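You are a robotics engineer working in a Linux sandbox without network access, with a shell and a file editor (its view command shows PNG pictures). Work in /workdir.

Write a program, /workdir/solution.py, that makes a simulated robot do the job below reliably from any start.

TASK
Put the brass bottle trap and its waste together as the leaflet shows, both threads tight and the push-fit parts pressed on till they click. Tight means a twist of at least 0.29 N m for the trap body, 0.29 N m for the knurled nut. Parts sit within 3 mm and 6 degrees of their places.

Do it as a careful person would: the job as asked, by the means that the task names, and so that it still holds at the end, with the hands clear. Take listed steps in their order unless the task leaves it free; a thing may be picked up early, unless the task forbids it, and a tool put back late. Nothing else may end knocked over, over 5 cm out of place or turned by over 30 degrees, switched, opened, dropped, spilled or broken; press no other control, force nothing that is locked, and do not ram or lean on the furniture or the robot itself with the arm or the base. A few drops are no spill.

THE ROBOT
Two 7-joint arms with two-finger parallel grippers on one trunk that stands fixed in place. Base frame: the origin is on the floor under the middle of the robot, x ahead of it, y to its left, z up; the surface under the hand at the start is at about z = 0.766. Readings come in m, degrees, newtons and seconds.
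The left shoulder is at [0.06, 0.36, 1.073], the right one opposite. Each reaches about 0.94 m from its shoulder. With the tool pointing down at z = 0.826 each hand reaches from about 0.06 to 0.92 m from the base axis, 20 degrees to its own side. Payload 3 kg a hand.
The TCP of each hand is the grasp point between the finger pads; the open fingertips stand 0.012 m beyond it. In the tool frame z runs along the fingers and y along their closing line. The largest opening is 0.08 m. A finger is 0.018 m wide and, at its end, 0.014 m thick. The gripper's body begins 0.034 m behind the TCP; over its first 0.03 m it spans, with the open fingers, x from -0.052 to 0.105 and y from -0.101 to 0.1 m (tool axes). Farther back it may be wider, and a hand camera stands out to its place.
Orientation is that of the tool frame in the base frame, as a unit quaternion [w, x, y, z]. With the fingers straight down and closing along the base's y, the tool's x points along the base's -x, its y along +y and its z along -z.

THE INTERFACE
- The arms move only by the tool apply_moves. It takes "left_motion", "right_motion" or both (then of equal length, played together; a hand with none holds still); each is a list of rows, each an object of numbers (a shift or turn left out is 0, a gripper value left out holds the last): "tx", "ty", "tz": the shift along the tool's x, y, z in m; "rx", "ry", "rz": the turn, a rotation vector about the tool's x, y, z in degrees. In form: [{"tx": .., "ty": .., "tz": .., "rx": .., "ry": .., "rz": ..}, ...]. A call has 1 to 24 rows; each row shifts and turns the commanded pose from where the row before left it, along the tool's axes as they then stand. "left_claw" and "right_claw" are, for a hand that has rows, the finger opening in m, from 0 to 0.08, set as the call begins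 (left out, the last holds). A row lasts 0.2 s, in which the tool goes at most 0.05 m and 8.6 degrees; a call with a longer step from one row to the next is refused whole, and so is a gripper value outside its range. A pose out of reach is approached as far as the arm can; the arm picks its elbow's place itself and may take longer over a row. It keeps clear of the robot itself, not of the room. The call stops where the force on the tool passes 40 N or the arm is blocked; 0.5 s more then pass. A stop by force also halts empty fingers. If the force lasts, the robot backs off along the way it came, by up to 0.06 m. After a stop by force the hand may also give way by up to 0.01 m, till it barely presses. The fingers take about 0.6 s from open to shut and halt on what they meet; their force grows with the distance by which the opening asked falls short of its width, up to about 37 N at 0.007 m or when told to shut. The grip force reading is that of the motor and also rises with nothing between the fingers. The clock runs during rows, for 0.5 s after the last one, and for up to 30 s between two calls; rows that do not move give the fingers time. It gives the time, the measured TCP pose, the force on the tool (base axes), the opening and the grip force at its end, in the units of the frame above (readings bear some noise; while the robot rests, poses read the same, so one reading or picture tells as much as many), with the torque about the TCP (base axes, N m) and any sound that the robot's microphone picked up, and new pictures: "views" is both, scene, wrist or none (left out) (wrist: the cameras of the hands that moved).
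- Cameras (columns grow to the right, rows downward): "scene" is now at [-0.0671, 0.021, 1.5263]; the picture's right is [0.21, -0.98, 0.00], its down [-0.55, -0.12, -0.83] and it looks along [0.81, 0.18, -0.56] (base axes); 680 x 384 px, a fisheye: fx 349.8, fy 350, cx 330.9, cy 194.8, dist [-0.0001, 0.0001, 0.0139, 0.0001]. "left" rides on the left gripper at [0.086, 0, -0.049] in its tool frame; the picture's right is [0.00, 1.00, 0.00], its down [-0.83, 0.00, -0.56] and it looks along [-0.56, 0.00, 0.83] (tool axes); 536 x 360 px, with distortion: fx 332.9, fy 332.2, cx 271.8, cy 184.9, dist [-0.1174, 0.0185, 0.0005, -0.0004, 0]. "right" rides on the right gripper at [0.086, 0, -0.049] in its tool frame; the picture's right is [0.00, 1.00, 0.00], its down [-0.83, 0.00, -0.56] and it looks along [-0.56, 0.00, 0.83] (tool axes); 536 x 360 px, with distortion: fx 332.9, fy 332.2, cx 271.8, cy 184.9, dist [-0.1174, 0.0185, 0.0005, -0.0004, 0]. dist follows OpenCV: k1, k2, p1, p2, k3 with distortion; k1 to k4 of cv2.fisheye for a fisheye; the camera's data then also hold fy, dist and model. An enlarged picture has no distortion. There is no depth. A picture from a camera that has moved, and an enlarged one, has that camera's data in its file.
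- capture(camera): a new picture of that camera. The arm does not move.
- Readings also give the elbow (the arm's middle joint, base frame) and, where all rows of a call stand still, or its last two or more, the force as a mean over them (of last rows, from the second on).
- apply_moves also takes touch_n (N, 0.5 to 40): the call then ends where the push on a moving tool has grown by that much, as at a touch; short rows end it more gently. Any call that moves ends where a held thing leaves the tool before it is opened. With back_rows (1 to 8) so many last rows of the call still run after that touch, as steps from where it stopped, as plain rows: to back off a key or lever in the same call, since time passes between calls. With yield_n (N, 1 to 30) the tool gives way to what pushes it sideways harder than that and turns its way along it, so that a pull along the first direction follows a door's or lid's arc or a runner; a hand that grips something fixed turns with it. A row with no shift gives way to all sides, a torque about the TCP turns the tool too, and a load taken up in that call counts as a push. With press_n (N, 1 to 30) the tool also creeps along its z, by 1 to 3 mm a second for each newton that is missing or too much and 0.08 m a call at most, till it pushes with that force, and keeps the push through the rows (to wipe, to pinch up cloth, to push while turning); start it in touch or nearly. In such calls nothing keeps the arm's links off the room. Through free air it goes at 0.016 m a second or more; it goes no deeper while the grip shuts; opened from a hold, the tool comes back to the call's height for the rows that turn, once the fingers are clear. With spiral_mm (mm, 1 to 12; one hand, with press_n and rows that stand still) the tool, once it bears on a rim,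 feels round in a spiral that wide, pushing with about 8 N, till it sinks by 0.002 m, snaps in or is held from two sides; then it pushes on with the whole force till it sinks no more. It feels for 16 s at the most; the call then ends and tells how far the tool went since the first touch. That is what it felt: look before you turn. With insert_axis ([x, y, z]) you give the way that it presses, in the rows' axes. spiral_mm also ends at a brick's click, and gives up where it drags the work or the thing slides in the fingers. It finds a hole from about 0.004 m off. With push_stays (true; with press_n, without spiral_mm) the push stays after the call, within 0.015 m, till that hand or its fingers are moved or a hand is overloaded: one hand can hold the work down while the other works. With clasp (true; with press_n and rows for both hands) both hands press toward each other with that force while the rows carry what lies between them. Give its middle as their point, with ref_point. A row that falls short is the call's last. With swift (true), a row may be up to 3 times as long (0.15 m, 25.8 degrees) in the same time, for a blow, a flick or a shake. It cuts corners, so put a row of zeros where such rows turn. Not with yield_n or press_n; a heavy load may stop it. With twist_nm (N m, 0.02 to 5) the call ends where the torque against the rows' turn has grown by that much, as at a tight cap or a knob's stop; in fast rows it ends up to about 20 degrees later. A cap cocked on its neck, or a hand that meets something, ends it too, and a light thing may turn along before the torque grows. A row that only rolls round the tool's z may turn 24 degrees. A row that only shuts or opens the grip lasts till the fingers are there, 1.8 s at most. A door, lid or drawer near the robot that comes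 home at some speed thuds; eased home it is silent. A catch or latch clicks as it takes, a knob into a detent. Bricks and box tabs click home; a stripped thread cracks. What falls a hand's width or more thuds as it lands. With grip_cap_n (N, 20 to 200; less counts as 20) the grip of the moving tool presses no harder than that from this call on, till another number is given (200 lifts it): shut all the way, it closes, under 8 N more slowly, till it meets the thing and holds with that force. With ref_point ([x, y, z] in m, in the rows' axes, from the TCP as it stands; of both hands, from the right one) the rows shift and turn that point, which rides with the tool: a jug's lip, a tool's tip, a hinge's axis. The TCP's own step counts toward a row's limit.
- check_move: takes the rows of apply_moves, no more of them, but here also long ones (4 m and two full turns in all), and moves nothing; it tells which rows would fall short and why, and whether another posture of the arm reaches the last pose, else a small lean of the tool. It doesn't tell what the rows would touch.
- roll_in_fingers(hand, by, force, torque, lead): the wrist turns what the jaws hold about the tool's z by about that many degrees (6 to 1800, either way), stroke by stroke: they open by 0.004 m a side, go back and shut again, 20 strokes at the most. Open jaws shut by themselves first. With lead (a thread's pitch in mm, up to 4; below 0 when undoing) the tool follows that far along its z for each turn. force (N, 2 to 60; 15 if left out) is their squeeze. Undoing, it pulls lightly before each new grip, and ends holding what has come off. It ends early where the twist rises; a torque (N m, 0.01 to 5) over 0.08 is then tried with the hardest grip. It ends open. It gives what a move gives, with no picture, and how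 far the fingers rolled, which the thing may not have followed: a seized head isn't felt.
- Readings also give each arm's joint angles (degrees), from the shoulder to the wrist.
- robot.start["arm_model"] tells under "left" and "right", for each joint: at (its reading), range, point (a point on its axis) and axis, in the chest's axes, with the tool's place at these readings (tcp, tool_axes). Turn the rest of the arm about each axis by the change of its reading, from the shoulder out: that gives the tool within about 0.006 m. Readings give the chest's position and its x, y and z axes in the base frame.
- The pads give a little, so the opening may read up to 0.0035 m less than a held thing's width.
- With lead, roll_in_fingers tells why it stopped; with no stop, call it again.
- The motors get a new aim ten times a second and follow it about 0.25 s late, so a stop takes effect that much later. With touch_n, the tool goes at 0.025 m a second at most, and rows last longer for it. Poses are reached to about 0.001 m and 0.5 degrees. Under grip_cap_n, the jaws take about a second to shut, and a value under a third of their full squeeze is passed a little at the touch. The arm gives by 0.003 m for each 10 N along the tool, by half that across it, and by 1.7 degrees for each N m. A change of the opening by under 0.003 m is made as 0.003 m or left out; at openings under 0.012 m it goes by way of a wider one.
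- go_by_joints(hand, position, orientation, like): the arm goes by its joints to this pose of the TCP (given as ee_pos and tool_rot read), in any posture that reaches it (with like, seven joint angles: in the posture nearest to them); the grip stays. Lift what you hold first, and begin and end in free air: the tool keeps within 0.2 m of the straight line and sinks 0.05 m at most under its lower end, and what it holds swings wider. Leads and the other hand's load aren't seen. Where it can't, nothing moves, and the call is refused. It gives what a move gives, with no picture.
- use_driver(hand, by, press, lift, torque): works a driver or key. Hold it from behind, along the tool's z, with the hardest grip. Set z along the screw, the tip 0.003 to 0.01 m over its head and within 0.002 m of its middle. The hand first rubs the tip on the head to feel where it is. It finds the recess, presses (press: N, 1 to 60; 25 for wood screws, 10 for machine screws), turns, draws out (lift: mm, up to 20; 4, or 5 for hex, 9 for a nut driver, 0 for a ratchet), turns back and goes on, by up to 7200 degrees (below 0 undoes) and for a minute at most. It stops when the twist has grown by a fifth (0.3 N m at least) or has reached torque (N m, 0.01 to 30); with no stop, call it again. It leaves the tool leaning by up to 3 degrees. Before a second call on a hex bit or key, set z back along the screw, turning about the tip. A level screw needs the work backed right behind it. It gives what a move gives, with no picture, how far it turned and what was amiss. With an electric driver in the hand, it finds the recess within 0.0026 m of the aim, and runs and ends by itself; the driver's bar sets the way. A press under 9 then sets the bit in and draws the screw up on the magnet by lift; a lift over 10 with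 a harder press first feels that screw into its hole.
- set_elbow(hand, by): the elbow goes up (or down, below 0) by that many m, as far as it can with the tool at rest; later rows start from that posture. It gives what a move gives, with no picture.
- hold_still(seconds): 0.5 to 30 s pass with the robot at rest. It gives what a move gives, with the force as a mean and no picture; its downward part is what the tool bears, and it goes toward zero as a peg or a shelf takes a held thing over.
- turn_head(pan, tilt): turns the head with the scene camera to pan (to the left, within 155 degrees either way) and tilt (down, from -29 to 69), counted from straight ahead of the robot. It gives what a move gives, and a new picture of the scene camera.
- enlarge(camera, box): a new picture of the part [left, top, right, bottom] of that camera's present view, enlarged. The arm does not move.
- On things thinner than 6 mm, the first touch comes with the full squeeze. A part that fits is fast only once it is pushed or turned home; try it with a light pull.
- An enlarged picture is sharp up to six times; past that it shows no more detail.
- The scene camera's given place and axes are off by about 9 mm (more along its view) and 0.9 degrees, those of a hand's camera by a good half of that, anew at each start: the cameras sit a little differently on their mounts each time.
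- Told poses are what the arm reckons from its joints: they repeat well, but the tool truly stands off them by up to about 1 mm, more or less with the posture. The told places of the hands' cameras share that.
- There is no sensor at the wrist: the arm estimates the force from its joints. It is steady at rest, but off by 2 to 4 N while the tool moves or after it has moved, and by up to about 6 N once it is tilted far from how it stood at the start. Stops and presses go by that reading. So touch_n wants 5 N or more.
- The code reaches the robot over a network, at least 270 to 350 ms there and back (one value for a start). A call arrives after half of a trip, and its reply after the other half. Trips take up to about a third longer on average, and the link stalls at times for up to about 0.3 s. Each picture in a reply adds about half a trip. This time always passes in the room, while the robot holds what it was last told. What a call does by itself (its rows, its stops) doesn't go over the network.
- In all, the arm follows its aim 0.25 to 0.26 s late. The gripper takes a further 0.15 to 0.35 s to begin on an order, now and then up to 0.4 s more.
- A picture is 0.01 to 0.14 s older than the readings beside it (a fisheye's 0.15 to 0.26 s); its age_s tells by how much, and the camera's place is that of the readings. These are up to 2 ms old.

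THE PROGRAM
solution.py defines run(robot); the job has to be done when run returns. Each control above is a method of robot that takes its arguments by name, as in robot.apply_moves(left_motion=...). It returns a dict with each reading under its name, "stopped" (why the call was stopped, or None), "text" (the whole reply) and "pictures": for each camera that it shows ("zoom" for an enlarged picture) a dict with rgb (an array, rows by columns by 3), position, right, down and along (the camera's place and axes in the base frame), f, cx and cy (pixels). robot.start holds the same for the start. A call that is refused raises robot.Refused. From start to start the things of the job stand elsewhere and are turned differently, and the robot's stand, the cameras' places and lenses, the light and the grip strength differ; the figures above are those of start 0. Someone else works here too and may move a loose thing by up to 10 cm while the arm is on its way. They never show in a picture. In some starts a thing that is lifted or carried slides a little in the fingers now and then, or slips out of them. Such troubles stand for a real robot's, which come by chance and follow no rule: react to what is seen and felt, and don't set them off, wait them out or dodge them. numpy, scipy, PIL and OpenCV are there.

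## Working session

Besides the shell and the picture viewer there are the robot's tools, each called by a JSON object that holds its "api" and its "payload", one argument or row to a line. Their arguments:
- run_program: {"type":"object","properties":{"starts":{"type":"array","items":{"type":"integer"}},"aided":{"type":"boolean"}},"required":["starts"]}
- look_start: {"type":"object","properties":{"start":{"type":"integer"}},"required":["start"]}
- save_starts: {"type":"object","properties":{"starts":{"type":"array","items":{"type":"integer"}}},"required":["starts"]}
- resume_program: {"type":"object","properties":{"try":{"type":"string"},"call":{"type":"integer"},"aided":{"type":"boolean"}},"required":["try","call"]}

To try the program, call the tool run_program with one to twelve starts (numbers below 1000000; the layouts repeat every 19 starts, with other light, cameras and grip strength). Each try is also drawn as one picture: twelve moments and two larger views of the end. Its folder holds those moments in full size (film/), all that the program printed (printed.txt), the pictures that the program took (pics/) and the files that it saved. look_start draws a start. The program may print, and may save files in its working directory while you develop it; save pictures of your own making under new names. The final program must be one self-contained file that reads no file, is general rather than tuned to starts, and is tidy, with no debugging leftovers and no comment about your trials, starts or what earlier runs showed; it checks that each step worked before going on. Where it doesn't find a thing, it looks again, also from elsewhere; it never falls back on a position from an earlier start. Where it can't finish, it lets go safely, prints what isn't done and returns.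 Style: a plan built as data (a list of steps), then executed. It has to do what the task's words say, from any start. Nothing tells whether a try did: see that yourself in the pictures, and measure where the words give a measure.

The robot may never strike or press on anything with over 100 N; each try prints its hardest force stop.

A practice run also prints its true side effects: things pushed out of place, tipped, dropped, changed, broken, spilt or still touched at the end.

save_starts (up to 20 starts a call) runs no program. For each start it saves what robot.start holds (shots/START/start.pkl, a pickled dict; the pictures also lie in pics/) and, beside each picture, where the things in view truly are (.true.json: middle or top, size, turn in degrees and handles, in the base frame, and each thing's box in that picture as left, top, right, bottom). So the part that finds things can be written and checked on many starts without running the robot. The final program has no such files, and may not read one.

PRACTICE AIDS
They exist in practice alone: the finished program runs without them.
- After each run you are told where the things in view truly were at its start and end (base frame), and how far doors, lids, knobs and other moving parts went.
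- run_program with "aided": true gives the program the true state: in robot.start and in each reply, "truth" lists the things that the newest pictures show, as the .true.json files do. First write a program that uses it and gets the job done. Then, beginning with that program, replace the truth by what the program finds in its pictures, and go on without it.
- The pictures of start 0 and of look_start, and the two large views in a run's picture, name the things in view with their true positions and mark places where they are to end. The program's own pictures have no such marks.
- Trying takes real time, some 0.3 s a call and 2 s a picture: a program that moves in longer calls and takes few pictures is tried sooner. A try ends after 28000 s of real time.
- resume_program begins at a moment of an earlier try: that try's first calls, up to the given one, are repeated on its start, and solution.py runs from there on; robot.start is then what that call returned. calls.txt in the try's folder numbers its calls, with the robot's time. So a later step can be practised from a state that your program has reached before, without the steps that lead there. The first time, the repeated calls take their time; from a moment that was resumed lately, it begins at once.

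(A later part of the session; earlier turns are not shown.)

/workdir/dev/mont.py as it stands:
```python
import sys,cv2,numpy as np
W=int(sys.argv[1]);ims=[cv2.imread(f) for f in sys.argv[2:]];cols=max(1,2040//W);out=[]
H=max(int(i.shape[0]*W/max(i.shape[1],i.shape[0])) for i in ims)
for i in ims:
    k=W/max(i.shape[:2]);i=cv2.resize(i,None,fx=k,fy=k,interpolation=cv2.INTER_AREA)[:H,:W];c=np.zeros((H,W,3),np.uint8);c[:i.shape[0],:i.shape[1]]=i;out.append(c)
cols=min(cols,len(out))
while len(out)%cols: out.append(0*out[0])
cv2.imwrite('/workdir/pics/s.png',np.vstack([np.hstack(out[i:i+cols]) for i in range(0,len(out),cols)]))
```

```bash
cd /workdir; cat src/g_fit.py
```

```text
CLICK_FORCE = 31       # N
PINCH_BULGE = 0.5 * MM  # a ring held by its wall looks that much farther from the fingers than it is


@dataclass
class Grip:
    """A planned grip: the way in, the tool's pose in the part's frame and the fingers' opening."""
    way: Option
    tool: np.ndarray
    opening: float
    final: bool = True  # whether the part can be put on the trap in this grip


def grip_on(part, pose, ground, yaw, tilt):
    """The tool's pose in the part's frame for a grip, or None if the pads would not get hold."""
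    dip = FINGERTIP * np.cos(np.radians(tilt)) + 0.009 * abs(np.sin(np.radians(tilt)))
    grip = tool_pose(Z * max(part.pinch * MM, part.tips * MM + dip), yaw, tilt) @ shift(-Y * part.wall * MM)
    down = -(pose @ grip)[2, 2]
    if down < 0.5:
        return None
    tips = apply(pose @ grip, np.array([[-0.009, 0, FINGERTIP], [0.009, 0, FINGERTIP]]))
    grip = grip @ shift(-Z * max(0, ground + 1.2 * MM - tips[:, 2].min()) / down)
    contact = apply(inverse(grip), Z * part.pinch * MM)
    return grip if abs(contact[0]) < 0.007 and contact[2] < 0.011 else None


def grip_cost(hand, pose, tool):
    """A good grip is from above, with level jaws, and lets the camera see what lies under the part."""
    under = unit(apply(inverse(tool @ hand.mount) @ pose, -Z * HOVER * MM))
    return ((180 - lean_of(tool)) / 40) ** 2 + 20 * tool[2, 1] ** 2 + 1.5 * (abs(under[1]) > 0.43)


def way_in(tool):
    """The tool's poses on the way to a grip, in it and after the lift."""
    return [tool @ shift(-Z * 0.08), tool @ shift(-Z * 0.03), tool, shift(Z * 0.04) @ tool]


def fingertips_at(point, yaw, tilt):
    """The tool's pose with the lower edges of its fingertips either side of a point."""
    return tool_pose(point, yaw, tilt) @ shift([-0.009 * np.sign(round(tilt / 10)), 0, -FINGERTIP])


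class Fitter(Bench):
    """Putting the parts on the trap."""

    def __init__(self, robot):
        super().__init__(robot)
        self.origin = None
        self.failed_grips = []

    def put_on(self, step):
        part, room = step.part, self.room
        if self.origin and not self.hand.load and part not in (*room.loose, *room.fitted):
            self.inspect(step)
        if not self.hand.load and part not in room.fitted:
            self.take(step)
        if self.hand.load:
            self.insert(step)
        self.settle(step)
        self.origin, self.failed_grips = None, []

    def placings(self, step, held):
        """The ways to bring a held part down on the trap, from where the camera sees past it."""
        eye = (inverse(held) @ self.hand.mount)[:3, 3]
        sight = np.hypot(*eye[:2]) * HOVER / (HOVER + max(0, eye[2] / MM))
        aside = shift(-unit(eye * [1, 1, 0]) * max(0, step.part.shape.radius + 0.004 - sight))
        return [Option(0, [self.room.on_axis(step.mouth + HOVER, heading) @ aside @ inverse(held),
                           self.room.on_axis(step.mouth + 3, heading) @ inverse(held),
                           self.room.on_axis(step.release, heading) @ inverse(held)])
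                for heading in (YAWS if step.heading is None else [step.heading])]

    def plan_grip(self, step):
        """Choose a hand that can both take the part and put it on. Gives the grip, or None."""
        part, room = step.part, self.room
        poses = [room.loose[part]]
        if part.reversible and lean_of(poses[0]) > 45:
            poses.append(poses[0] @ turn(X * 180, part.shape.centre))
        ground = room.ground(part.middle(poses[0]))[2]
        on_trap = ground + 0.03 < poses[0][2, 3]
        if part.wall and (on_trap or lean_of(poses[0]) > 20):
            return None
        snug, opening = (part, *room.fitted) if on_trap else (part,), opening_for(part, 14)
        best, limit = None, np.inf
        for tilt, pose in itertools.product((0,) if part.wall else TILTS, poses):
            grips = [grip_on(part, pose, ground, yaw, tilt) for yaw in range(0, 360, 5)]
            tools = [pose @ grip for grip in grips if grip is not None]
            options = [Option(abs(tilt) / 60 + grip_cost(self.hand, pose, tool) + self.tried(tool), way_in(tool))
                       for tool in tools]
            for hand in sorted(self.hands, key=lambda hand: hand is not self.hand):
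                extra = 0 if hand is self.hand else 0.2
                taking = best_option(room, hand.arm, options, hand_balls(opening), snug, limit - extra)
                if taking is None:
                    continue
                grip = inverse(pose) @ taking.path[2]
                placing = best_option(room, hand.arm, self.placings(replace(step, heading=None), inverse(grip)),
                                      hand_balls(opening_for(part, 10)), room.fitted, limit - extra - taking.cost)
                if placing:
                    best, limit = (hand, pose, Grip(taking, grip, opening)), taking.cost + placing.cost + extra
        if best is None:
            return None
        self.hand, room.loose[part], grip = best
        return grip

    def plan_pinch(self, part):
        """Choose a hand that can pinch a ring anywhere, only to move it. Gives the grip, or None."""
        room, pose, options = self.room, self.room.loose[part], []
        core = apply(pose, part.core())
        ways = unit(np.roll(core, 1, axis=0) - np.roll(core, -1, axis=0))
        for (point, way), yaw, tilt in itertools.product(zip(core[::2], ways[::2]), YAWS, (0, 25, -25)):
            tool = fingertips_at(point, yaw, tilt)
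            across = abs(way @ tool[:3, 1])
            for depth in (0.002, 0) if across < 0.15 else ():
                down = shift(-Z * min(depth, point[2] - room.ground(point)[2] - 1.2 * MM)) @ tool
                cost = abs(tilt) / 25 + (core[:, 2].max() - point[2]) / 0.008 + (not depth)
                options.append(Option(cost + self.tried(down), way_in(down)))
        with suppress(Trouble):
            option = self.choose(options, 0.02, (part, *room.fitted))
            return Grip(option, inverse(pose) @ option.path[2], 0.02, final=False)

    def tried(self, tool):
        """How often the fingers have closed along that line in vain."""
        return sum(abs(tool[:3, 1] @ other[:3, 1]) > 0.85 for other in self.failed_grips)

    def close_in(self, step):
        """Bring the open hand up to the part, looking at it from afar and from near. Gives the grip."""
        part, room = step.part, self.room
        for _ in range(6):
            if part not in room.loose:
                self.find(part)
            grip = self.plan_grip(step) or (self.plan_pinch(part) if part.props else None)
            pose, hand = room.loose[part], self.hand
            if grip is None or not self.gets_to(grip.way):
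                self.failed_grips += [pose @ grip.tool] if grip else []
                self.look_again_at(part)
                continue
            hand.open(grip.opening)
            seen = self.examine(part)
            if (seen is None or not agree(part, pose, seen, 0.015)
                    or room.hand_clearance((seen @ grip.tool)[None], hand.balls(), (part, *room.fitted)) < -2 * MM):
                continue
            pose, tool = seen, seen @ grip.tool
            hand.glide(tool @ shift(-Z * (0.026 + max(0, part.highest(pose) - tool[2, 3]))))
            seen = self.examine(part)
            if seen is not None and agree(part, pose, seen, 0.004):
                return grip
            hand.glide(tool @ shift(-Z * 0.08))
        raise Trouble("no hand gets at it")

    def take(self, step):
        part, room = step.part, self.room
        grip = self.close_in(step)
        hand, tool = self.hand, room.loose[part] @ grip.tool
        self.failed_grips.append(tool)
        near = tool @ shift(-Z * np.linalg.norm((hand.pose - tool)[:3, 3]))
        hand.glide(near)
        by_wall = part.wall and grip.final
        if by_wall:
            self.dip_into_ring(part, tool)
        else:
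            hand.feel(tool, 7, 0.004 if grip.final else 0.002)
        if np.linalg.norm((hand.measured - tool)[:3, 3]) > 0.003:
            hand.glide(near)
            raise Trouble("the fingers met something on their way down")
        width = hand.shut(200 if grip.final and not part.wall else 20) / MM
        if not (part.width - 3.8 < width < part.width + 2 if grip.final else 2 < width < 13):
            hand.open(grip.opening)
            hand.glide(near)
            raise Trouble(f"the fingers shut to {width:.1f} mm")
        self.origin = part, room.loose.pop(part), tool, hand.joints
        hand.load = part, shift(Z * (hand.measured - tool)[2, 3] * bool(by_wall)) @ inverse(grip.tool)
        hand.glide(shift(Z * 0.03) @ hand.pose, 0.015)
        if not grip.final:
            self.lay_down()
            raise Trouble("it had to be laid down flat first")

    def lay_down(self):
        """Trail the pinched ring down onto a free place of the counter, so that it comes to lie flat."""
        room, hand = self.room, self.hand
        part, held = hand.load
        trail = Y * np.sign(part.middle(held)[1]) * part.shape.radius
        tilt = np.degrees(np.arcsin(-hand.pose[2, 0]))
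        options = []
        for y, yaw in itertools.product(np.arange(-0.24, 0.17, 0.08), YAWS):
            spot = room.ground(apply(room.kit, np.array([-0.19, y, 0])))
            down = fingertips_at(spot + Z * 0.004, yaw, tilt) @ shift(-trail)
            crowd = sum(np.linalg.norm(other.middle(pose) - spot) < 0.12 for other, pose in room.loose.items())
            options.append(Option(10 * crowd + np.linalg.norm(spot - hand.pose[:3, 3]) / 0.2,
                                  [shift(Z * 0.065) @ down @ shift(2 * trail), down]))
        option = self.choose(options, 0.02, hands=[hand])
        self.travel(option)
        hand.feel(option.path[1], 7, 0.004)
        hand.open(0.02)
        room.loose[part] = shift(room.ground(apply(hand.pose, trail)))
        self.fallen.add(part)
        hand.glide(shift(Z * 0.06) @ hand.pose)

    def dip_into_ring(self, part, tool):
        """Feel for the floor in a ring: the peg that centres it, or else the surface it lies on."""
        hand, ground = self.hand, self.room.ground(tool[:3, 3])[2]
        hand.feel(shift(Z * 0.003) @ tool, 7, 0.004)
        hand.feel(shift(-Z * 0.005) @ tool, 7, 0.0015)
        if hand.measured[2, 3] - FINGERTIP < ground + 0.003:
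            hand.glide(shift(Z * part.tips * MM) @ hand.measured)

    def line_up(self, step):
        """Hold the part over the trap, and measure both. Gives its pose at height 0 on the axis."""
        part, room, hand = step.part, self.room, self.hand
        for _ in range(3):
            held = hand.load[1]
            self.travel(self.choose(self.placings(step, held), opening_for(part, 10), room.fitted, [hand]))
            tool, mouth = hand.measured, room.on_axis(step.mouth)[:3, 3]
            pose = tool @ held
            view = hand.look([mouth, pose[:3, 3], apply(pose, Z * part.shape.height)], 0.042)
            lever, blockers = part.middle(pose) - tool[:3, 3], hand.solids()[:6]
            likely = level(0.003) + [swing(tool[:3, axis], 3, lever) for axis in (0, 1)]
            possible = [slide(np.cross(Z, tool[:3, 1]), 0.008), slide(Z, 0.01), swing(tool[:3, 1], 20, lever)]
            hit = fit(view, part, pose, likely, blockers)
            slid = fit(view, part, pose, possible, blockers)[1]
            score, seen = better(hit, fit(view, part, slid, likely + [slide(Z, 0.002)], blockers))
            if score > 0.35:
                hand.load = part, shift(-Y * PINCH_BULGE * bool(part.wall)) @ inverse(tool) @ seen
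            self.locate_trap(view, step.onto)
            if lean_of(hand.pose @ hand.load[1]) < 6:
                return room.heading_of(hand.pose @ hand.load[1])
        raise Trouble("it keeps shifting in the fingers")

    def insert(self, step):
        """Lower the held part onto the trap and let go of it."""
        part, room, hand = step.part, self.room, self.hand
        self.sounds.clear()
        for _ in range(3):
            heading = self.line_up(step)
            held = hand.load[1]
            over, down = (room.on_axis(height, heading) @ inverse(held)
                          for height in (step.mouth + 3, step.release - 3))
            hand.glide(over, 0.015)
            hand.feel(down, 6 if part.wall else 8, 0.001 if part.wall else 0.002)
            if not part.wall and room.height_of(hand.measured @ held) > step.mouth - 2.5:
                hand.play([hand.pose] * 3, press_n=10, spiral_mm=4, insert_axis=(hand.pose[:3, :3].T @ -Z).tolist())
                down = shift(Z * (down - hand.pose)[2, 3]) @ hand.pose
                hand.feel(down, 8)
            if part.wall or room.height_of(hand.measured @ held) < step.mouth - 2.5:
                break
            hand.glide(over)
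        else:
            raise Trouble("it does not go on")
        if step.click:
            hand.glide(shift(-Z * 0.011) @ down, MM, touch_n=CLICK_FORCE)
        hand.open(opening_for(part, 9))
        room.fitted[part] = shift(Z * step.rest * MM) @ turn(Z * heading)
        hand.glide(hand.pose @ shift(-Z * 0.06), 0.02)

    def inspect(self, step):
        """Look at a part on the trap, from a second side if need be. Gives its pose, or None."""
        part, room = step.part, self.room
        seat = room.fitted.pop(part, shift(Z * step.rest * MM))
        top = room.on_axis(step.rest)[:3, 3] + Z * part.shape.height
        centre, radius = top - Z * part.shape.height / 4, part.shape.reach + 0.03
        camera = self.hand.measured @ self.hand.mount
        way = apply(inverse(camera), centre)
        in_sight = unit(way)[2] > 0.9 and way[2] < 0.23 and camera[2, 3] > top[2] + 0.03
        for from_here in (in_sight, False):
            room.fitted[part] = seat
            if not from_here:
                over = room.on_axis(max(step.mouth, room.height_of(shift(top))))[:3, 3]
                self.look_down_on(over, yaw=-50 if self.hand.yaw > 0 else 50)
            pose = self.find_on_trap(self.hand.look(centre, radius), step)
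            if pose is not None:
                room.fitted[part] = shift(Z * step.rest * MM) @ turn(Z * room.heading_of(pose))
                return pose
        return None

    def find_on_trap(self, view, step):
        """The pose of the part in a picture of the trap: in its seat, or else hung up over it."""
        part, room = step.part, self.room
        self.locate_trap(view, step.onto)
        seat = room.kit @ room.fitted.pop(part)
        blockers, mask = self.hand.solids() + room.stack(), view.coloured(part.colour, COLOURS_ON_TRAP)

        def rated(score, pose):
            share = coverage(view, part, [pose], mask, blockers)[0]
            return score * min(1, share / 0.6), pose

        def possible(poses):
            if part.props:
                return room.clearance(np.array([apply(pose, part.core()) for pose in poses]), MM / 2) > 0
            return [part.lowest(pose) > seat[2, 3] - 1.5 * MM for pose in poses]

        turning = [swing(Z, 12)] if part.extras else []
        seated = rated(*fit(view, part, seat, [slide(Z, 0.0015)] + level(0.0005) + turning, blockers))
        starts = self.perches(step, seat)
        if part.props:
            starts = np.array(starts)[possible(starts)]
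            starts = starts[np.argsort(-coverage(view, part, starts, mask, blockers))[:40]]
        blur = blurs_for(view, part, part.middle(seat))[0]
        rough = [rated(*search(view, part, pose, [slide(Z, 0.004)] + leaning(8), blur, blockers)) for pose in starts]
        hung = [rated(*fit(view, part, pose, [slide(Z, 0.002)] + level(0.002) + leaning(5), blockers))
                for _, pose in unlike(part, rough, 5, 0.003, 8)]
        hung = [hit for hit in hung if possible([hit[1]])[0]]
        score, pose = better(seated, max(hung, key=lambda hit: hit[0], default=seated))
        return pose if score > 0.4 else None

    def perches(self, step, seat):
        """Poses in which a part may hang up over its seat; a ring may also hook on the rim."""
        part, bore = step.part, step.part.shape.section[:, 0].min()
        poses = [shift(Z * rise * MM) @ seat @ turn(lean, part.shape.centre)
                 for rise in np.arange(3, step.mouth - step.rest + 8, 8)
                 for lean in (0 * X, *(20 * circle(1, 0.8)))[:9 if part.shape.height < 0.02 else 1]]
        for lean, slack, heading in itertools.product(part.props, (0, 0.0035, 0.007), range(0, 360, 20)):
            out, down = bore * (1 - np.cos(np.radians(lean))) + slack, bore * np.sin(np.radians(lean))
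            poses += [self.room.on_axis(step.mouth, heading) @ shift([out, 0, -drop]) @ turn(Y * lean)
                      @ shift(-part.shape.centre) for drop in np.arange(down, -0.004, -0.004)]
        return poses

    def settle(self, step):
        """Check that the part sits in its place and has clicked; press it down till it has."""
        part, room, felt_down = step.part, self.room, 0
        for presses in range(4):
            pose = self.inspect(step)
            if pose is None:
                raise Trouble("it is not seen on the trap")
            height, lean = room.height_of(pose) - step.rest, lean_of(pose)
            seated = (height < 4 or felt_down) and lean < (10 if felt_down > 1 else 4.5)
            clicked = any("snap" in sound or "click" in sound for sound in self.sounds)
            if seated and (clicked or not step.click or presses > 1):
                return
            if presses == 3 or lean > 40:
                break
            felt_down += self.press(step, pose, presses)
        del room.fitted[part]
        room.loose[part] = pose
        raise Trouble("it does not go down to its seat")

    def press(self, step, pose, presses):
        """Press a part down with the fingertips, one on its higher side. Tells whether it is down."""
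        part, room, lean = step.part, self.room, lean_of(pose)
        opening, ledge = part.ledge[0] * MM, step.rest + part.ledge[1]
        top = max(ledge, room.height_of(shift(Z * part.highest(pose)))) + 5
        low_side = heading_of(room.kit[:3, :3].T @ pose[:3, 2]) + 90 * presses * (lean < 8)
        options = []
        for yaw, tilt in itertools.product(YAWS, (0, 15, -15, -62, -75)):
            above, down = (room.on_axis(height) @ fingertips_at(0 * Z, yaw, tilt) for height in (top, ledge + 1))
            cost = abs(tilt) / 15 + min(5, lean / 3) * abs(np.cos(np.radians(yaw - low_side)))
            options.append(Option(cost, [above @ shift(-Z * 0.04), above, down]))
        option = self.choose(options, opening, room.fitted)
        self.travel(option)
        hand, kit = self.hand, room.kit
        hand.open(opening)
        self.locate_trap(hand.look(part.middle(pose), part.shape.reach + 0.03), step.onto)
        away, above, down = (room.kit @ inverse(kit) @ tool for tool in option.path)
        hand.glide(above, 0.02)
        over_rim = top - max(ledge, step.mouth) - 2
        if lean > 8 and over_rim > 8:
            self.level_out(part, room.kit @ inverse(kit) @ pose, over_rim * MM)
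        hand.glide(shift(-Z * 0.014) @ down, MM, touch_n=CLICK_FORCE if step.click else 12)
        short = (hand.measured - down)[2, 3] / MM + 1
        hand.glide(above, 0.02)
        hand.glide(away @ shift(-Z * 0.02))
        return abs(short) < 1.6

    def level_out(self, part, pose, depth):
        """Meet the high side of a hooked part, which stands nearer to the axis, and follow it down and out."""
        hand, radius = self.hand, part.ledge[0] * MM / 2
        high = apply(pose, unit(pose[2, :3] * [1, 1, 0]) * radius + Z * part.ledge[1] * MM)
        way, end = unit(pose[:3, 2] * [1, 1, 0]), shift(-Z * depth) @ hand.pose
        hand.glide(shift(way * ((high - self.room.kit[:3, 3]) @ way + radius + 0.002)) @ hand.pose)
        if hand.glide(end, MM, touch_n=8):
            hand.glide(shift((end - hand.pose)[:3, 3] * [1, 1, 0]) @ hand.pose, MM)

    def recover(self):
        """After trouble: put down what is held where it came from, and let go."""
        hand, room = self.hand, self.room
        if hand.load:
            part, pose, tool, joints = self.origin
            self.gets_to(Option(0, [shift(Z * 0.04) @ tool], joints))
            hand.feel(shift(Z * ((tool - hand.pose)[2, 3] - 0.003)) @ hand.pose, 7)
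            room.loose[part] = hand.pose @ inverse(tool) @ pose
        elif self.origin and self.origin[0] not in (*room.loose, *room.fitted):
            part, pose, tool, _ = self.origin
            self.fallen.add(part)
            if not hand.opening and np.linalg.norm((hand.pose - tool)[:3, 3]) < 0.04:
                room.loose[part] = pose
        if not hand.opening:
            hand.open(min(0.08, hand.reading("gripper_width") + 0.01))
            hand.glide(hand.pose @ shift(-Z * 0.05), 0.02, touch_n=12)


def opening_for(part, play):
    return min(0.08, (part.width + play) * MM)
```

```bash
cd /workdir/dev; cat t_insp.py; cat kk.py; cat mock.py; cat sm.sh
```

```text
from kk import *
import sys,time
cv2.setNumThreads(1)
class H:
    def __init__(s,st): s.st=st
    def solids(s): return [(a,s.st['tool']@p) for a,p in fingers(s.st['width'])]
names=sys.argv[2].split(',')
for f in sorted(glob.glob('/workdir/runs/%s/k*_inspect.pkl'%sys.argv[1])):
    d=pickle.load(open(f,'rb'))
    if names!=['all'] and not any(n in d['part'] for n in names): continue
    d=load(f);part=PARTS[d['part']];v=d['view'];t=truth(d,part);st=d['state']
    if not hasattr(v,'grey'): continue
    b=Fitter.__new__(Fitter);b.room=Room(st['kit']);b.room.fitted={PARTS[a]:T for a,T in st['fitted'].items()};b.hand=H(st)
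    step=[s for s in PLAN if isinstance(s,PutOn) and s.part is part][0]
    if abs(b.room.fitted[part][2,3]*1e3-step.rest)>1: step=PutOn(part,step.onto,part.seat+8,part.seat,part.seat)
    sc=[];S.better=lambda a,c:(sc.append((a[0],c[0])),better(a,c))[1]
    t0=time.time();T=b.find_on_trap(v,step)
    print(f[14:-12],part.name[:6],'%.1fs'%(time.time()-t0),'seat %.2f'%sc[0][0] if sc else '',' '.join('%.2f'%c for _,c in sc),'->',None if T is None else '%s lean %.0f h %.1f'%(part.middle(T)*1e3,lean_of(T),b.room.height_of(T)-step.rest),'TRUE',t and (t['centre'],t['tilt']),flush=True)
"""load kept views with the current source"""
import sys,pickle,glob,numpy as np,cv2,types
src=''.join(open(f).read() for f in sorted(glob.glob('/workdir/src/[a-i]_*.py')))
S=types.ModuleType('S');sys.modules['S']=S;exec(compile(src,'S','exec'),S.__dict__)
globals().update({k:v for k,v in S.__dict__.items() if not k.startswith('__')})
np.set_printoptions(precision=2,suppress=True,linewidth=200)
PARTS={p.name:p for p in [BOTTLE]+LOOSE_PARTS}
NAMES={"bottle":"trap bottle","flange":"waste flange","dome":"waste dome"}
def load(f):
    d=pickle.load(open(f,'rb'));v=View.__new__(View);v.__dict__.update(d['view']);d['view']=v;return d
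def truth(d,part):
    for t in d['truth'] or []:
        if t['name']==NAMES.get(part.name,part.name): return t
def draw(view,items,k=3,crop=None):
    im=cv2.resize(view.rgb,None,fx=k,fy=k,interpolation=cv2.INTER_CUBIC);us=[]
    for (part,T,bl),c in zip(items,[(255,0,255),(0,255,0),(0,255,255)]*3):
        u=view.project(outline(view,part,T,bl,4)[0]);us.append(u)
        for p in u: cv2.circle(im,(int((k*p[0]+(k-1)/2)*8),int((k*p[1]+(k-1)/2)*8)),8,c,-1,cv2.LINE_AA,shift=3)
    if crop is not None:
        lo=np.maximum(us[0].min(0)*k-crop,0).astype(int);hi=(us[0].max(0)*k+crop).astype(int);im=im[lo[1]:hi[1],lo[0]:hi[0]]
    return im
def show(ims,W=1000):
    for i,im in enumerate(ims): cv2.imwrite('/tmp/_m%d.png'%i,im[...,::-1])
    import subprocess;subprocess.run(['python3','/workdir/dev/mont.py',str(W)]+['/tmp/_m%d.png'%i for i in range(len(ims))])
"""crude local stand-in for the simulator: python3 mock.py START [move=PART] [slip=PART]"""
import sys,pickle,time,json
src=open('/workdir/solution.py').read()
exec(compile(src,'/workdir/solution.py','exec'),globals())
np.set_printoptions(precision=3,suppress=True,linewidth=200)
BB={(0,2):(.583,.125),(1,4,10):(.583,.075),(3,):(.583,-.025),(5,11):(.683,.025),(6,12):(.683,.125),(7,13,16):(.583,.025),(8,14,17):(.633,.075),(9,15,18):(.683,.075)}
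HOME={BLACK_SEAL:(-.055,.135),WASHER:(.022,.145),BODY:(.1,.1645),TUBE:(.175,.11),CATCHER:(.035,-.115),NUT:(.037,-.19),WASTE:(-.05,-.125),WHITE_SEAL:(-.05,-.215),FLANGE:(-.05,-.305),DOME:(.037,-.28)}
COL={'brass':(200,150,50),'blue':(40,80,170),'white':(235,235,235),'dark':(45,45,45)}
class Mock:
    class Refused(Exception): pass
    def __init__(s,n,opts):
        s.start=st=pickle.load(open(f'/workdir/shots/{n}/start.pkl','rb'));s.B=np.r_[[v for k,v in BB.items() if n%19 in k][0],.775];s.opts=opts
        s.P={p:shift(s.B+[*xy,p.pedestal*MM])@turn(Z*-90) for p,xy in HOME.items()};s.P[BOTTLE]=shift(s.B)
        if n%19==1: s.P[CATCHER]=shift([.432,.1,.766])@CATCHER.resting(108,float(opts.get('h',178)))
        if n%19==2: s.P[TUBE]=shift([.428,.088,.766])@TUBE.resting(90,float(opts.get('h',0)))
        if 'dome31' in opts: s.P[DOME]=shift(s.B+[.035,-.27,0])@DOME.resting(31,float(opts['dome31']))
        s.H={h:Hand(s,h,[]) for h in('left','right')};s.pose={h:s.H[h].measured for h in s.H};s.q={h:s.H[h].joints for h in s.H};s.w={h:.08 for h in s.H};s.held={h:None for h in s.H}
        s.head=camera_pose(st['pictures']['scene']);s.t=0;s.n=0;s.on=set();s.turned={BODY:0,NUT:0};s.M=0;s.rng=np.random.default_rng(n)
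        s.err={c:shift(s.rng.normal(0,.003,3))@turn(s.rng.normal(0,.3,3)) for c in('left','right','scene')}
        s.room=Room(shift(s.B));s.worst=1
    def reply(s,stop=None,text=''):
        r=dict(stopped=stop,text=text,clock=s.t,pictures={});s.n+=1
        for h in s.H:
            r.update({h+'_ee_pos':s.pose[h][:3,3].round(4).tolist(),h+'_tool_rot':np.roll(Rotation.from_matrix(s.pose[h][:3,:3]).as_quat(),1).tolist(),h+'_gripper_width':s.w[h],h+'_joint angles':s.q[h].tolist(),h+'_moment':[0,0,s.M],h+'_wrist_force':[0,0,0],h+'_grip_force':0})
        return r
    def pic(s,T,**k): return dict(position=T[:3,3],right=T[:3,0],down=T[:3,1],along=T[:3,2],**k)
    def turn_head(s,pan,tilt):
        s.head=shift([-.077,0,1.503])@turn(Z*pan)@turn(Y*tilt)@np.array([[0,0,1,0],[-1,0,0,0],[0,-1,0,0],[0,0,0,1.]]);r=s.reply();r['pictures']['scene']=s.pic(s.head);s.t+=2;return r
    def enlarge(s,camera,box):
        L=s.start['pictures'][camera];T=s.head if camera=='scene' else s.pose[camera]@s.H[camera].mount
        c=np.array([(u,v) for u in(box[0],box[2]) for v in(box[1],box[3])],float);d=np.array([[box[0]-L['cx'],box[1]-L['cy']],[box[2]-L['cx'],box[3]-L['cy']]])/L['f']
        if camera=='scene': d=np.tan(d)
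        W=L['rgb'].shape[1];f=W/(d[1]-d[0]).max();size=((d[1]-d[0])*f).astype(int);cc=-d[0]*f;C=inverse(T@s.err[camera]);im=np.full((size[1]*2,size[0]*2,3),170,np.uint8)
        def px(P): l=apply(C,P);return (2*(cc+f*l[...,:2]/np.maximum(l[...,2:],.01))+.5)*8,l
        def top(b,col): cv2.fillConvexPoly(im,px(s.B+np.array([[b.low[0],b.low[1],b.high[2]],[b.low[0],b.high[1],b.high[2]],b.high,[b.high[0],b.low[1],b.high[2]]]))[0].clip(-1e6,1e6).astype(np.int32),col,shift=3)
        top(BOARD,(190,150,105));top(STAND,(70,70,72));Q=[]
        for p,T_ in s.P.items():
            for sh,pose in p.solids(T_):
                if sh is STAND: continue
                sec=[a+(b-a)*i/k for a,b in zip(sh.section,np.roll(sh.section,-1,0)) for k in[int(np.linalg.norm(b-a)/.004)+1] for i in range(k)];sec=np.array(sec+sec[:1]);an=np.linspace(0,2*np.pi,41)
                G=apply(pose,np.stack([sec[:,:1]*np.cos(an),sec[:,:1]*np.sin(an),sec[:,1:]+0*an],-1));q=np.stack([G[:-1,:-1],G[:-1,1:],G[1:,1:],G[1:,:-1]],2).reshape(-1,4,3)
                nn=unit(np.cross(q[:,2]-q[:,0],q[:,3]-q[:,1])+1e-15);u,l=px(q);ok=(l[...,2].min(1)>.02)&((nn*(T[:3,3]-q[:,0])).sum(1)>0)
                Q+=[(-np.linalg.norm(l[i].mean(0)),u[i],np.array(COL[p.colour])*(.72+.28*nn[i]@unit(np.array([-.3,.2,1])))*(.5+.5*(nn[i,2]>.5))**.6) for i in np.nonzero(ok)[0]]
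        for _,u,col in sorted(Q,key=lambda a:a[0]): cv2.fillConvexPoly(im,u.clip(-1e6,1e6).astype(np.int32),col.tolist(),shift=3)
        im=cv2.resize(im,tuple(size),interpolation=cv2.INTER_AREA);im=(im*[1,.97,.9]+s.rng.normal(0,1,im.shape)).clip(0,255).astype(np.uint8)
        s.t+=.5;s.n+=1;return dict(pictures={'zoom':s.pic(T,rgb=im,f=f,cx=cc[0],cy=cc[1])})
    def check(s,h,what):
        s.room.loose={p:T for p,T in s.P.items() if not(s.held[h] and p is s.held[h][0]) and p is not BOTTLE}
        g=s.room.hand_clearance(s.pose[h][None],hand_balls(s.w[h]),list(s.P))[0];a=s.room.clearance(s.H[h].arm.balls(s.q[h][None]),Arm.RADII)[0]
        if min(g+.0035,a+.005)<0 or s.H[h].arm.play(s.q[h])<4: print('  !! %s hand %.1f arm %.1f play %.0f'%(what,g*1e3,a*1e3,s.H[h].arm.play(s.q[h])),s.pose[h][:3,3]-s.B)
    def go_by_joints(s,hand,position,orientation,like):
        h=hand;T=shift(position);T[:3,:3]=Rotation.from_quat(np.roll(orientation,-1)).as_matrix();s.pose[h]=T;q,ok=s.H[h].arm.solve(T[None],np.array([like]),10);assert ok[0];s.q[h]=q[0];s.t+=3.2;s.carry(h);s.check(h,'gj');return s.reply(s.slip(h))
    def carry(s,h):
        if s.held[h]: s.P[s.held[h][0]]=s.pose[h]@s.held[h][1]
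    def slip(s,h):
        if s.held[h] and s.opts.get('slip')==s.held[h][0].name and s.pose[h][2,3]>.9:
            p=s.held[h][0];del s.opts['slip'];s.held[h]=None;s.w[h]=0;s.P[p]=shift(s.B+[-.16,-.1,-.009])@p.resting((p.rests+(0,))[0],float(s.opts.get('h',40)));return 'the held thing left the tool'
        if s.held[h] and s.opts.get('slide')==s.held[h][0].name and s.pose[h][2,3]>.9:
            del s.opts['slide'];s.held[h]=(s.held[h][0],shift([.002,0,.003])@turn(Y*9)@s.held[h][1]);s.carry(h)
    def apply_moves(s,**k):
        h='left' if 'left_motion' in k else 'right';rows=k[h+'_motion'];assert 0<len(rows)<25;text='';stop=None;s.t+=.9
        if h+'_claw' in k:
            w=k[h+'_claw'];s.t+=.6;s.M=0
            if s.held[h] and w>0:
                p=s.held[h][0];s.held[h]=None;T=s.P[p];off=np.linalg.norm((T[:3,3]-s.B)[:2])
                if off<.01 and p not in s.on:
                    print('  mock: released',p.name,'off %.2f lean %.1f z %.1f'%(off*1e3,lean_of(T),(T[2,3]-.775)*1e3));s.on.add(p);text='heard: snap'
                    rest=[t.rest for t in PLAN if isinstance(t,PutOn) and t.part is p][0];s.P[p]=shift(s.B+Z*rest*MM)@turn(Z*heading_of(T[:3,0]))
                    if s.opts.get('cock')==p.name: s.P[p]=shift(Z*.009)@s.P[p]@turn(Y*-12);s.cocked=(p,rest)
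            s.w[h]=w
            if w==0:
                if apply(inverse(s.P[TUBE]),s.pose[h][:3,3])[2]<.03 and lean_of(s.P[TUBE])>45: s.P[TUBE]=s.P[TUBE]@turn(X*180,TUBE.shape.centre)
                for p,T in s.P.items():
                    l=apply(inverse(T),s.pose[h][:3,3]);r=np.hypot(*l[:2])
                    if p.width and abs(r-p.wall*MM)<.009 and -.002<l[2]-p.pinch*MM<.013 and not(p in s.on and p not in s.turned):
                        s.w[h]=p.width*MM-.0007;rel=inverse(s.pose[h])@T;dy=apply(rel,Z*p.pinch*MM)[1]-p.wall*MM
                        s.held[h]=(p,shift(-Y*dy*(p not in s.on))@rel)
                        if p not in s.on: print('  mock: gripped',p.name,h,'dy %.2f'%(dy*1e3),'tool lean %.0f'%(180-lean_of(s.pose[h])),'q',s.q[h].round())
        for r in rows:
            v=np.array([r[a] for a in ROW]);roll=abs(v[3:5]).max()<.01
            if np.linalg.norm(v[:3])>.05 or np.linalg.norm(v[3:])>(24 if roll else 8.6): raise s.Refused('row too long %s'%v)
            T=s.pose[h]@shift(v[:3])@turn(v[3:]);s.t+=.2;tip=apply(T,Z*.012)-s.B
            if 'touch_n' in k:
                lack=0
                if len(s.on)==0 and np.hypot(*tip[:2])<.03: lack=.083-tip[2]
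                elif not s.held[h] and s.w[h]<.024 and tip[2]<.0113 and any(p.wall and np.linalg.norm(T[:2,3]-P[:2,3])<.03 and P[2,3]>.78 for p,P in s.P.items()): lack=.0113-tip[2]
                if s.held[h] and np.hypot(*((T@s.held[h][1])[:2,3]-s.B[:2]))<.01:
                    st=[t for t in PLAN if isinstance(t,PutOn) and t.part is s.held[h][0]][0];lack=(st.release if st.part.wall else st.rest)*MM+.775-(T@s.held[h][1])[2,3]
                if not s.held[h] and s.w[h]<.05 and k['touch_n']>11:
                    if hasattr(s,'cocked'): s.P[s.cocked[0]]=shift(s.B+Z*s.cocked[1]*MM)
                    lack=max([p.highest(s.P[p]) for p in s.on if p is not TUBE],default=0)-.775-tip[2]
                if lack>0 and T[2,3]<s.pose[h][2,3]: T=shift(Z*lack)@T;stop="as was asked; row's line"
            if s.held[h] and s.held[h][0] in s.on and s.held[h][0] in s.turned:
                p=s.held[h][0];d=-rotation_of(T@inverse(s.pose[h]))[2];s.turned[p]+=d;s.M=min(.55,max(0,.1+.055*(s.turned[p]-1090)))
                s.P[p]=shift(-Z*d*.002/360)@s.P[p]@turn(-Z*d)
                if s.M>k.get('twist_nm',9): stop='the torque grew by the amount asked'
                s.pose[h]=T
            else: s.pose[h]=T;s.carry(h)
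            q,ok=s.H[h].arm.solve(T[None],s.q[h][None],5);s.q[h]=q[0]
            if not ok[0]: print('  !! out of reach',T[:3,3])
            if s.t>9: s.check(h,'row')
            m=s.opts.get('move')
            for p in s.P:
                if p.name==m and np.linalg.norm(p.middle(s.P[p])-T[:3,3])<.07: s.P[p]=shift([-.035,.03,0]-Z*p.pedestal*MM)@s.P[p];del s.opts['move'];print('  mock: moved')
            stop=stop or s.slip(h)
            if stop: break
        return s.reply(stop,text)
if __name__=='__main__':
    m=Mock(int(sys.argv[1]),dict(a.replace('_',' ').split('=') for a in sys.argv[2:]));t0=time.time()
    _a=attempt
    def attempt(p,step):
        r=_a(p,step);print('%-50s'%step.words,r,'sim %.0f calls %d cpu %.0f'%(m.t,m.n,time.time()-t0),'kit',(p.room.kit[:3,3]-m.B)*1e3 if p.room else '',flush=True);return r
    run(m);print(m.turned)if 0 else print('turned',list(m.turned.values()),'body heading',heading_of(m.P[BODY][:3,0]))
#!/bin/bash
# sm.sh RUN [from to] : one-line summary of events per step
awk -v a=${2:-0} -v b=${3:-9999} '$1>=a && $1<=b' /workdir/runs/$1/log.txt | python3 -c "
import sys,re
for l in sys.stdin:
    n=l.split()[0] if l.strip() else ''
    if '=====' in l: m=re.search(r'(\d+) ===== (\d+) (.*) cpu (\d+)',l);print('\n[%s t%s c%s] %s:'%(n,m[1],m[4],' '.join(m[3].split()[2:4])),end=' ')
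    elif 'EXAMINE' in l: s=re.findall(r' (\d\.\d\d)',l.split('mid')[0].split('None')[0]);print('E'+max(s,default='')[1:]+('!None' if 'None' in l else ''),end=' ')
    elif 'LINEUP' in l: m=re.search(r'change \[([^\]]*)\].*\] \[([^\]]*)\] mid',l);d=max(abs(float(x)) for x in m[1].split());r=max(abs(float(x)) for x in m[2].split());s=re.findall(r' (\d\.\d\d)',l.split('in-hand')[0]);print('LU%s(%.1f,%.0fd)'%(max(s)[1:],d,r),end=' ')
    elif 'LOCATE' in l: m=re.search(r' (-?\d\.\d\d) kit.*moved \[([^\]]*)\]',l);print('L%s(%.1f)'%(m[1][1:],max(abs(float(x)) for x in m[2].split())),end=' ')
    elif 'INSPECT' in l: m=re.search(r'lean ([\d.]+).*height ([\d.]+)',l);s=re.findall(r' (\d\.\d\d)',l.split('mid')[0].split('None')[0]);print('I%s'%max(s,default='')[1:]+('(l%s,h%s)'%(m[1],m[2]) if m else '!None'),end=' ')
    elif 'TWIST' in l: m=re.search(r'TWIST (\S+) turned (\d+)',l);print('T%s@%s'%(m[1],m[2]),end=' ')
    elif 'PRESSED' in l: print('PRESS',l.split()[-1],end=' ')
    elif 'PRINT' in l: print('<<%s %s>>'%(n,l.split('PRINT')[1].strip().split(': ')[-1][:70]),end=' ')
    elif 'REFUSED' in l: print('<<%s %s>>'%(n,l.split('REFUSED')[1][:90].strip()),end=' ')
    elif 'SURVEY' in l and 'None' in l: print('nosurvey:'+l.split('SURVEY')[1].split('None')[0].strip(),end=' ')
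    elif 'Error' in l: print(l.strip(),end=' ')
    elif 'END' in l: print(l.strip())
    if re.search(r'^ *\d+ +\d+ +(apply|go_by)',l):
        if 'spiral' in l: print('SPIRAL',end=' ')
        for h in re.findall(r'heard: ([^\x27]*)',l): print('('+h+')',end=' ')
        if 'leant' in l or 'blocked' in l: print('!!%s CONTACT'%n,end=' ')
"
```

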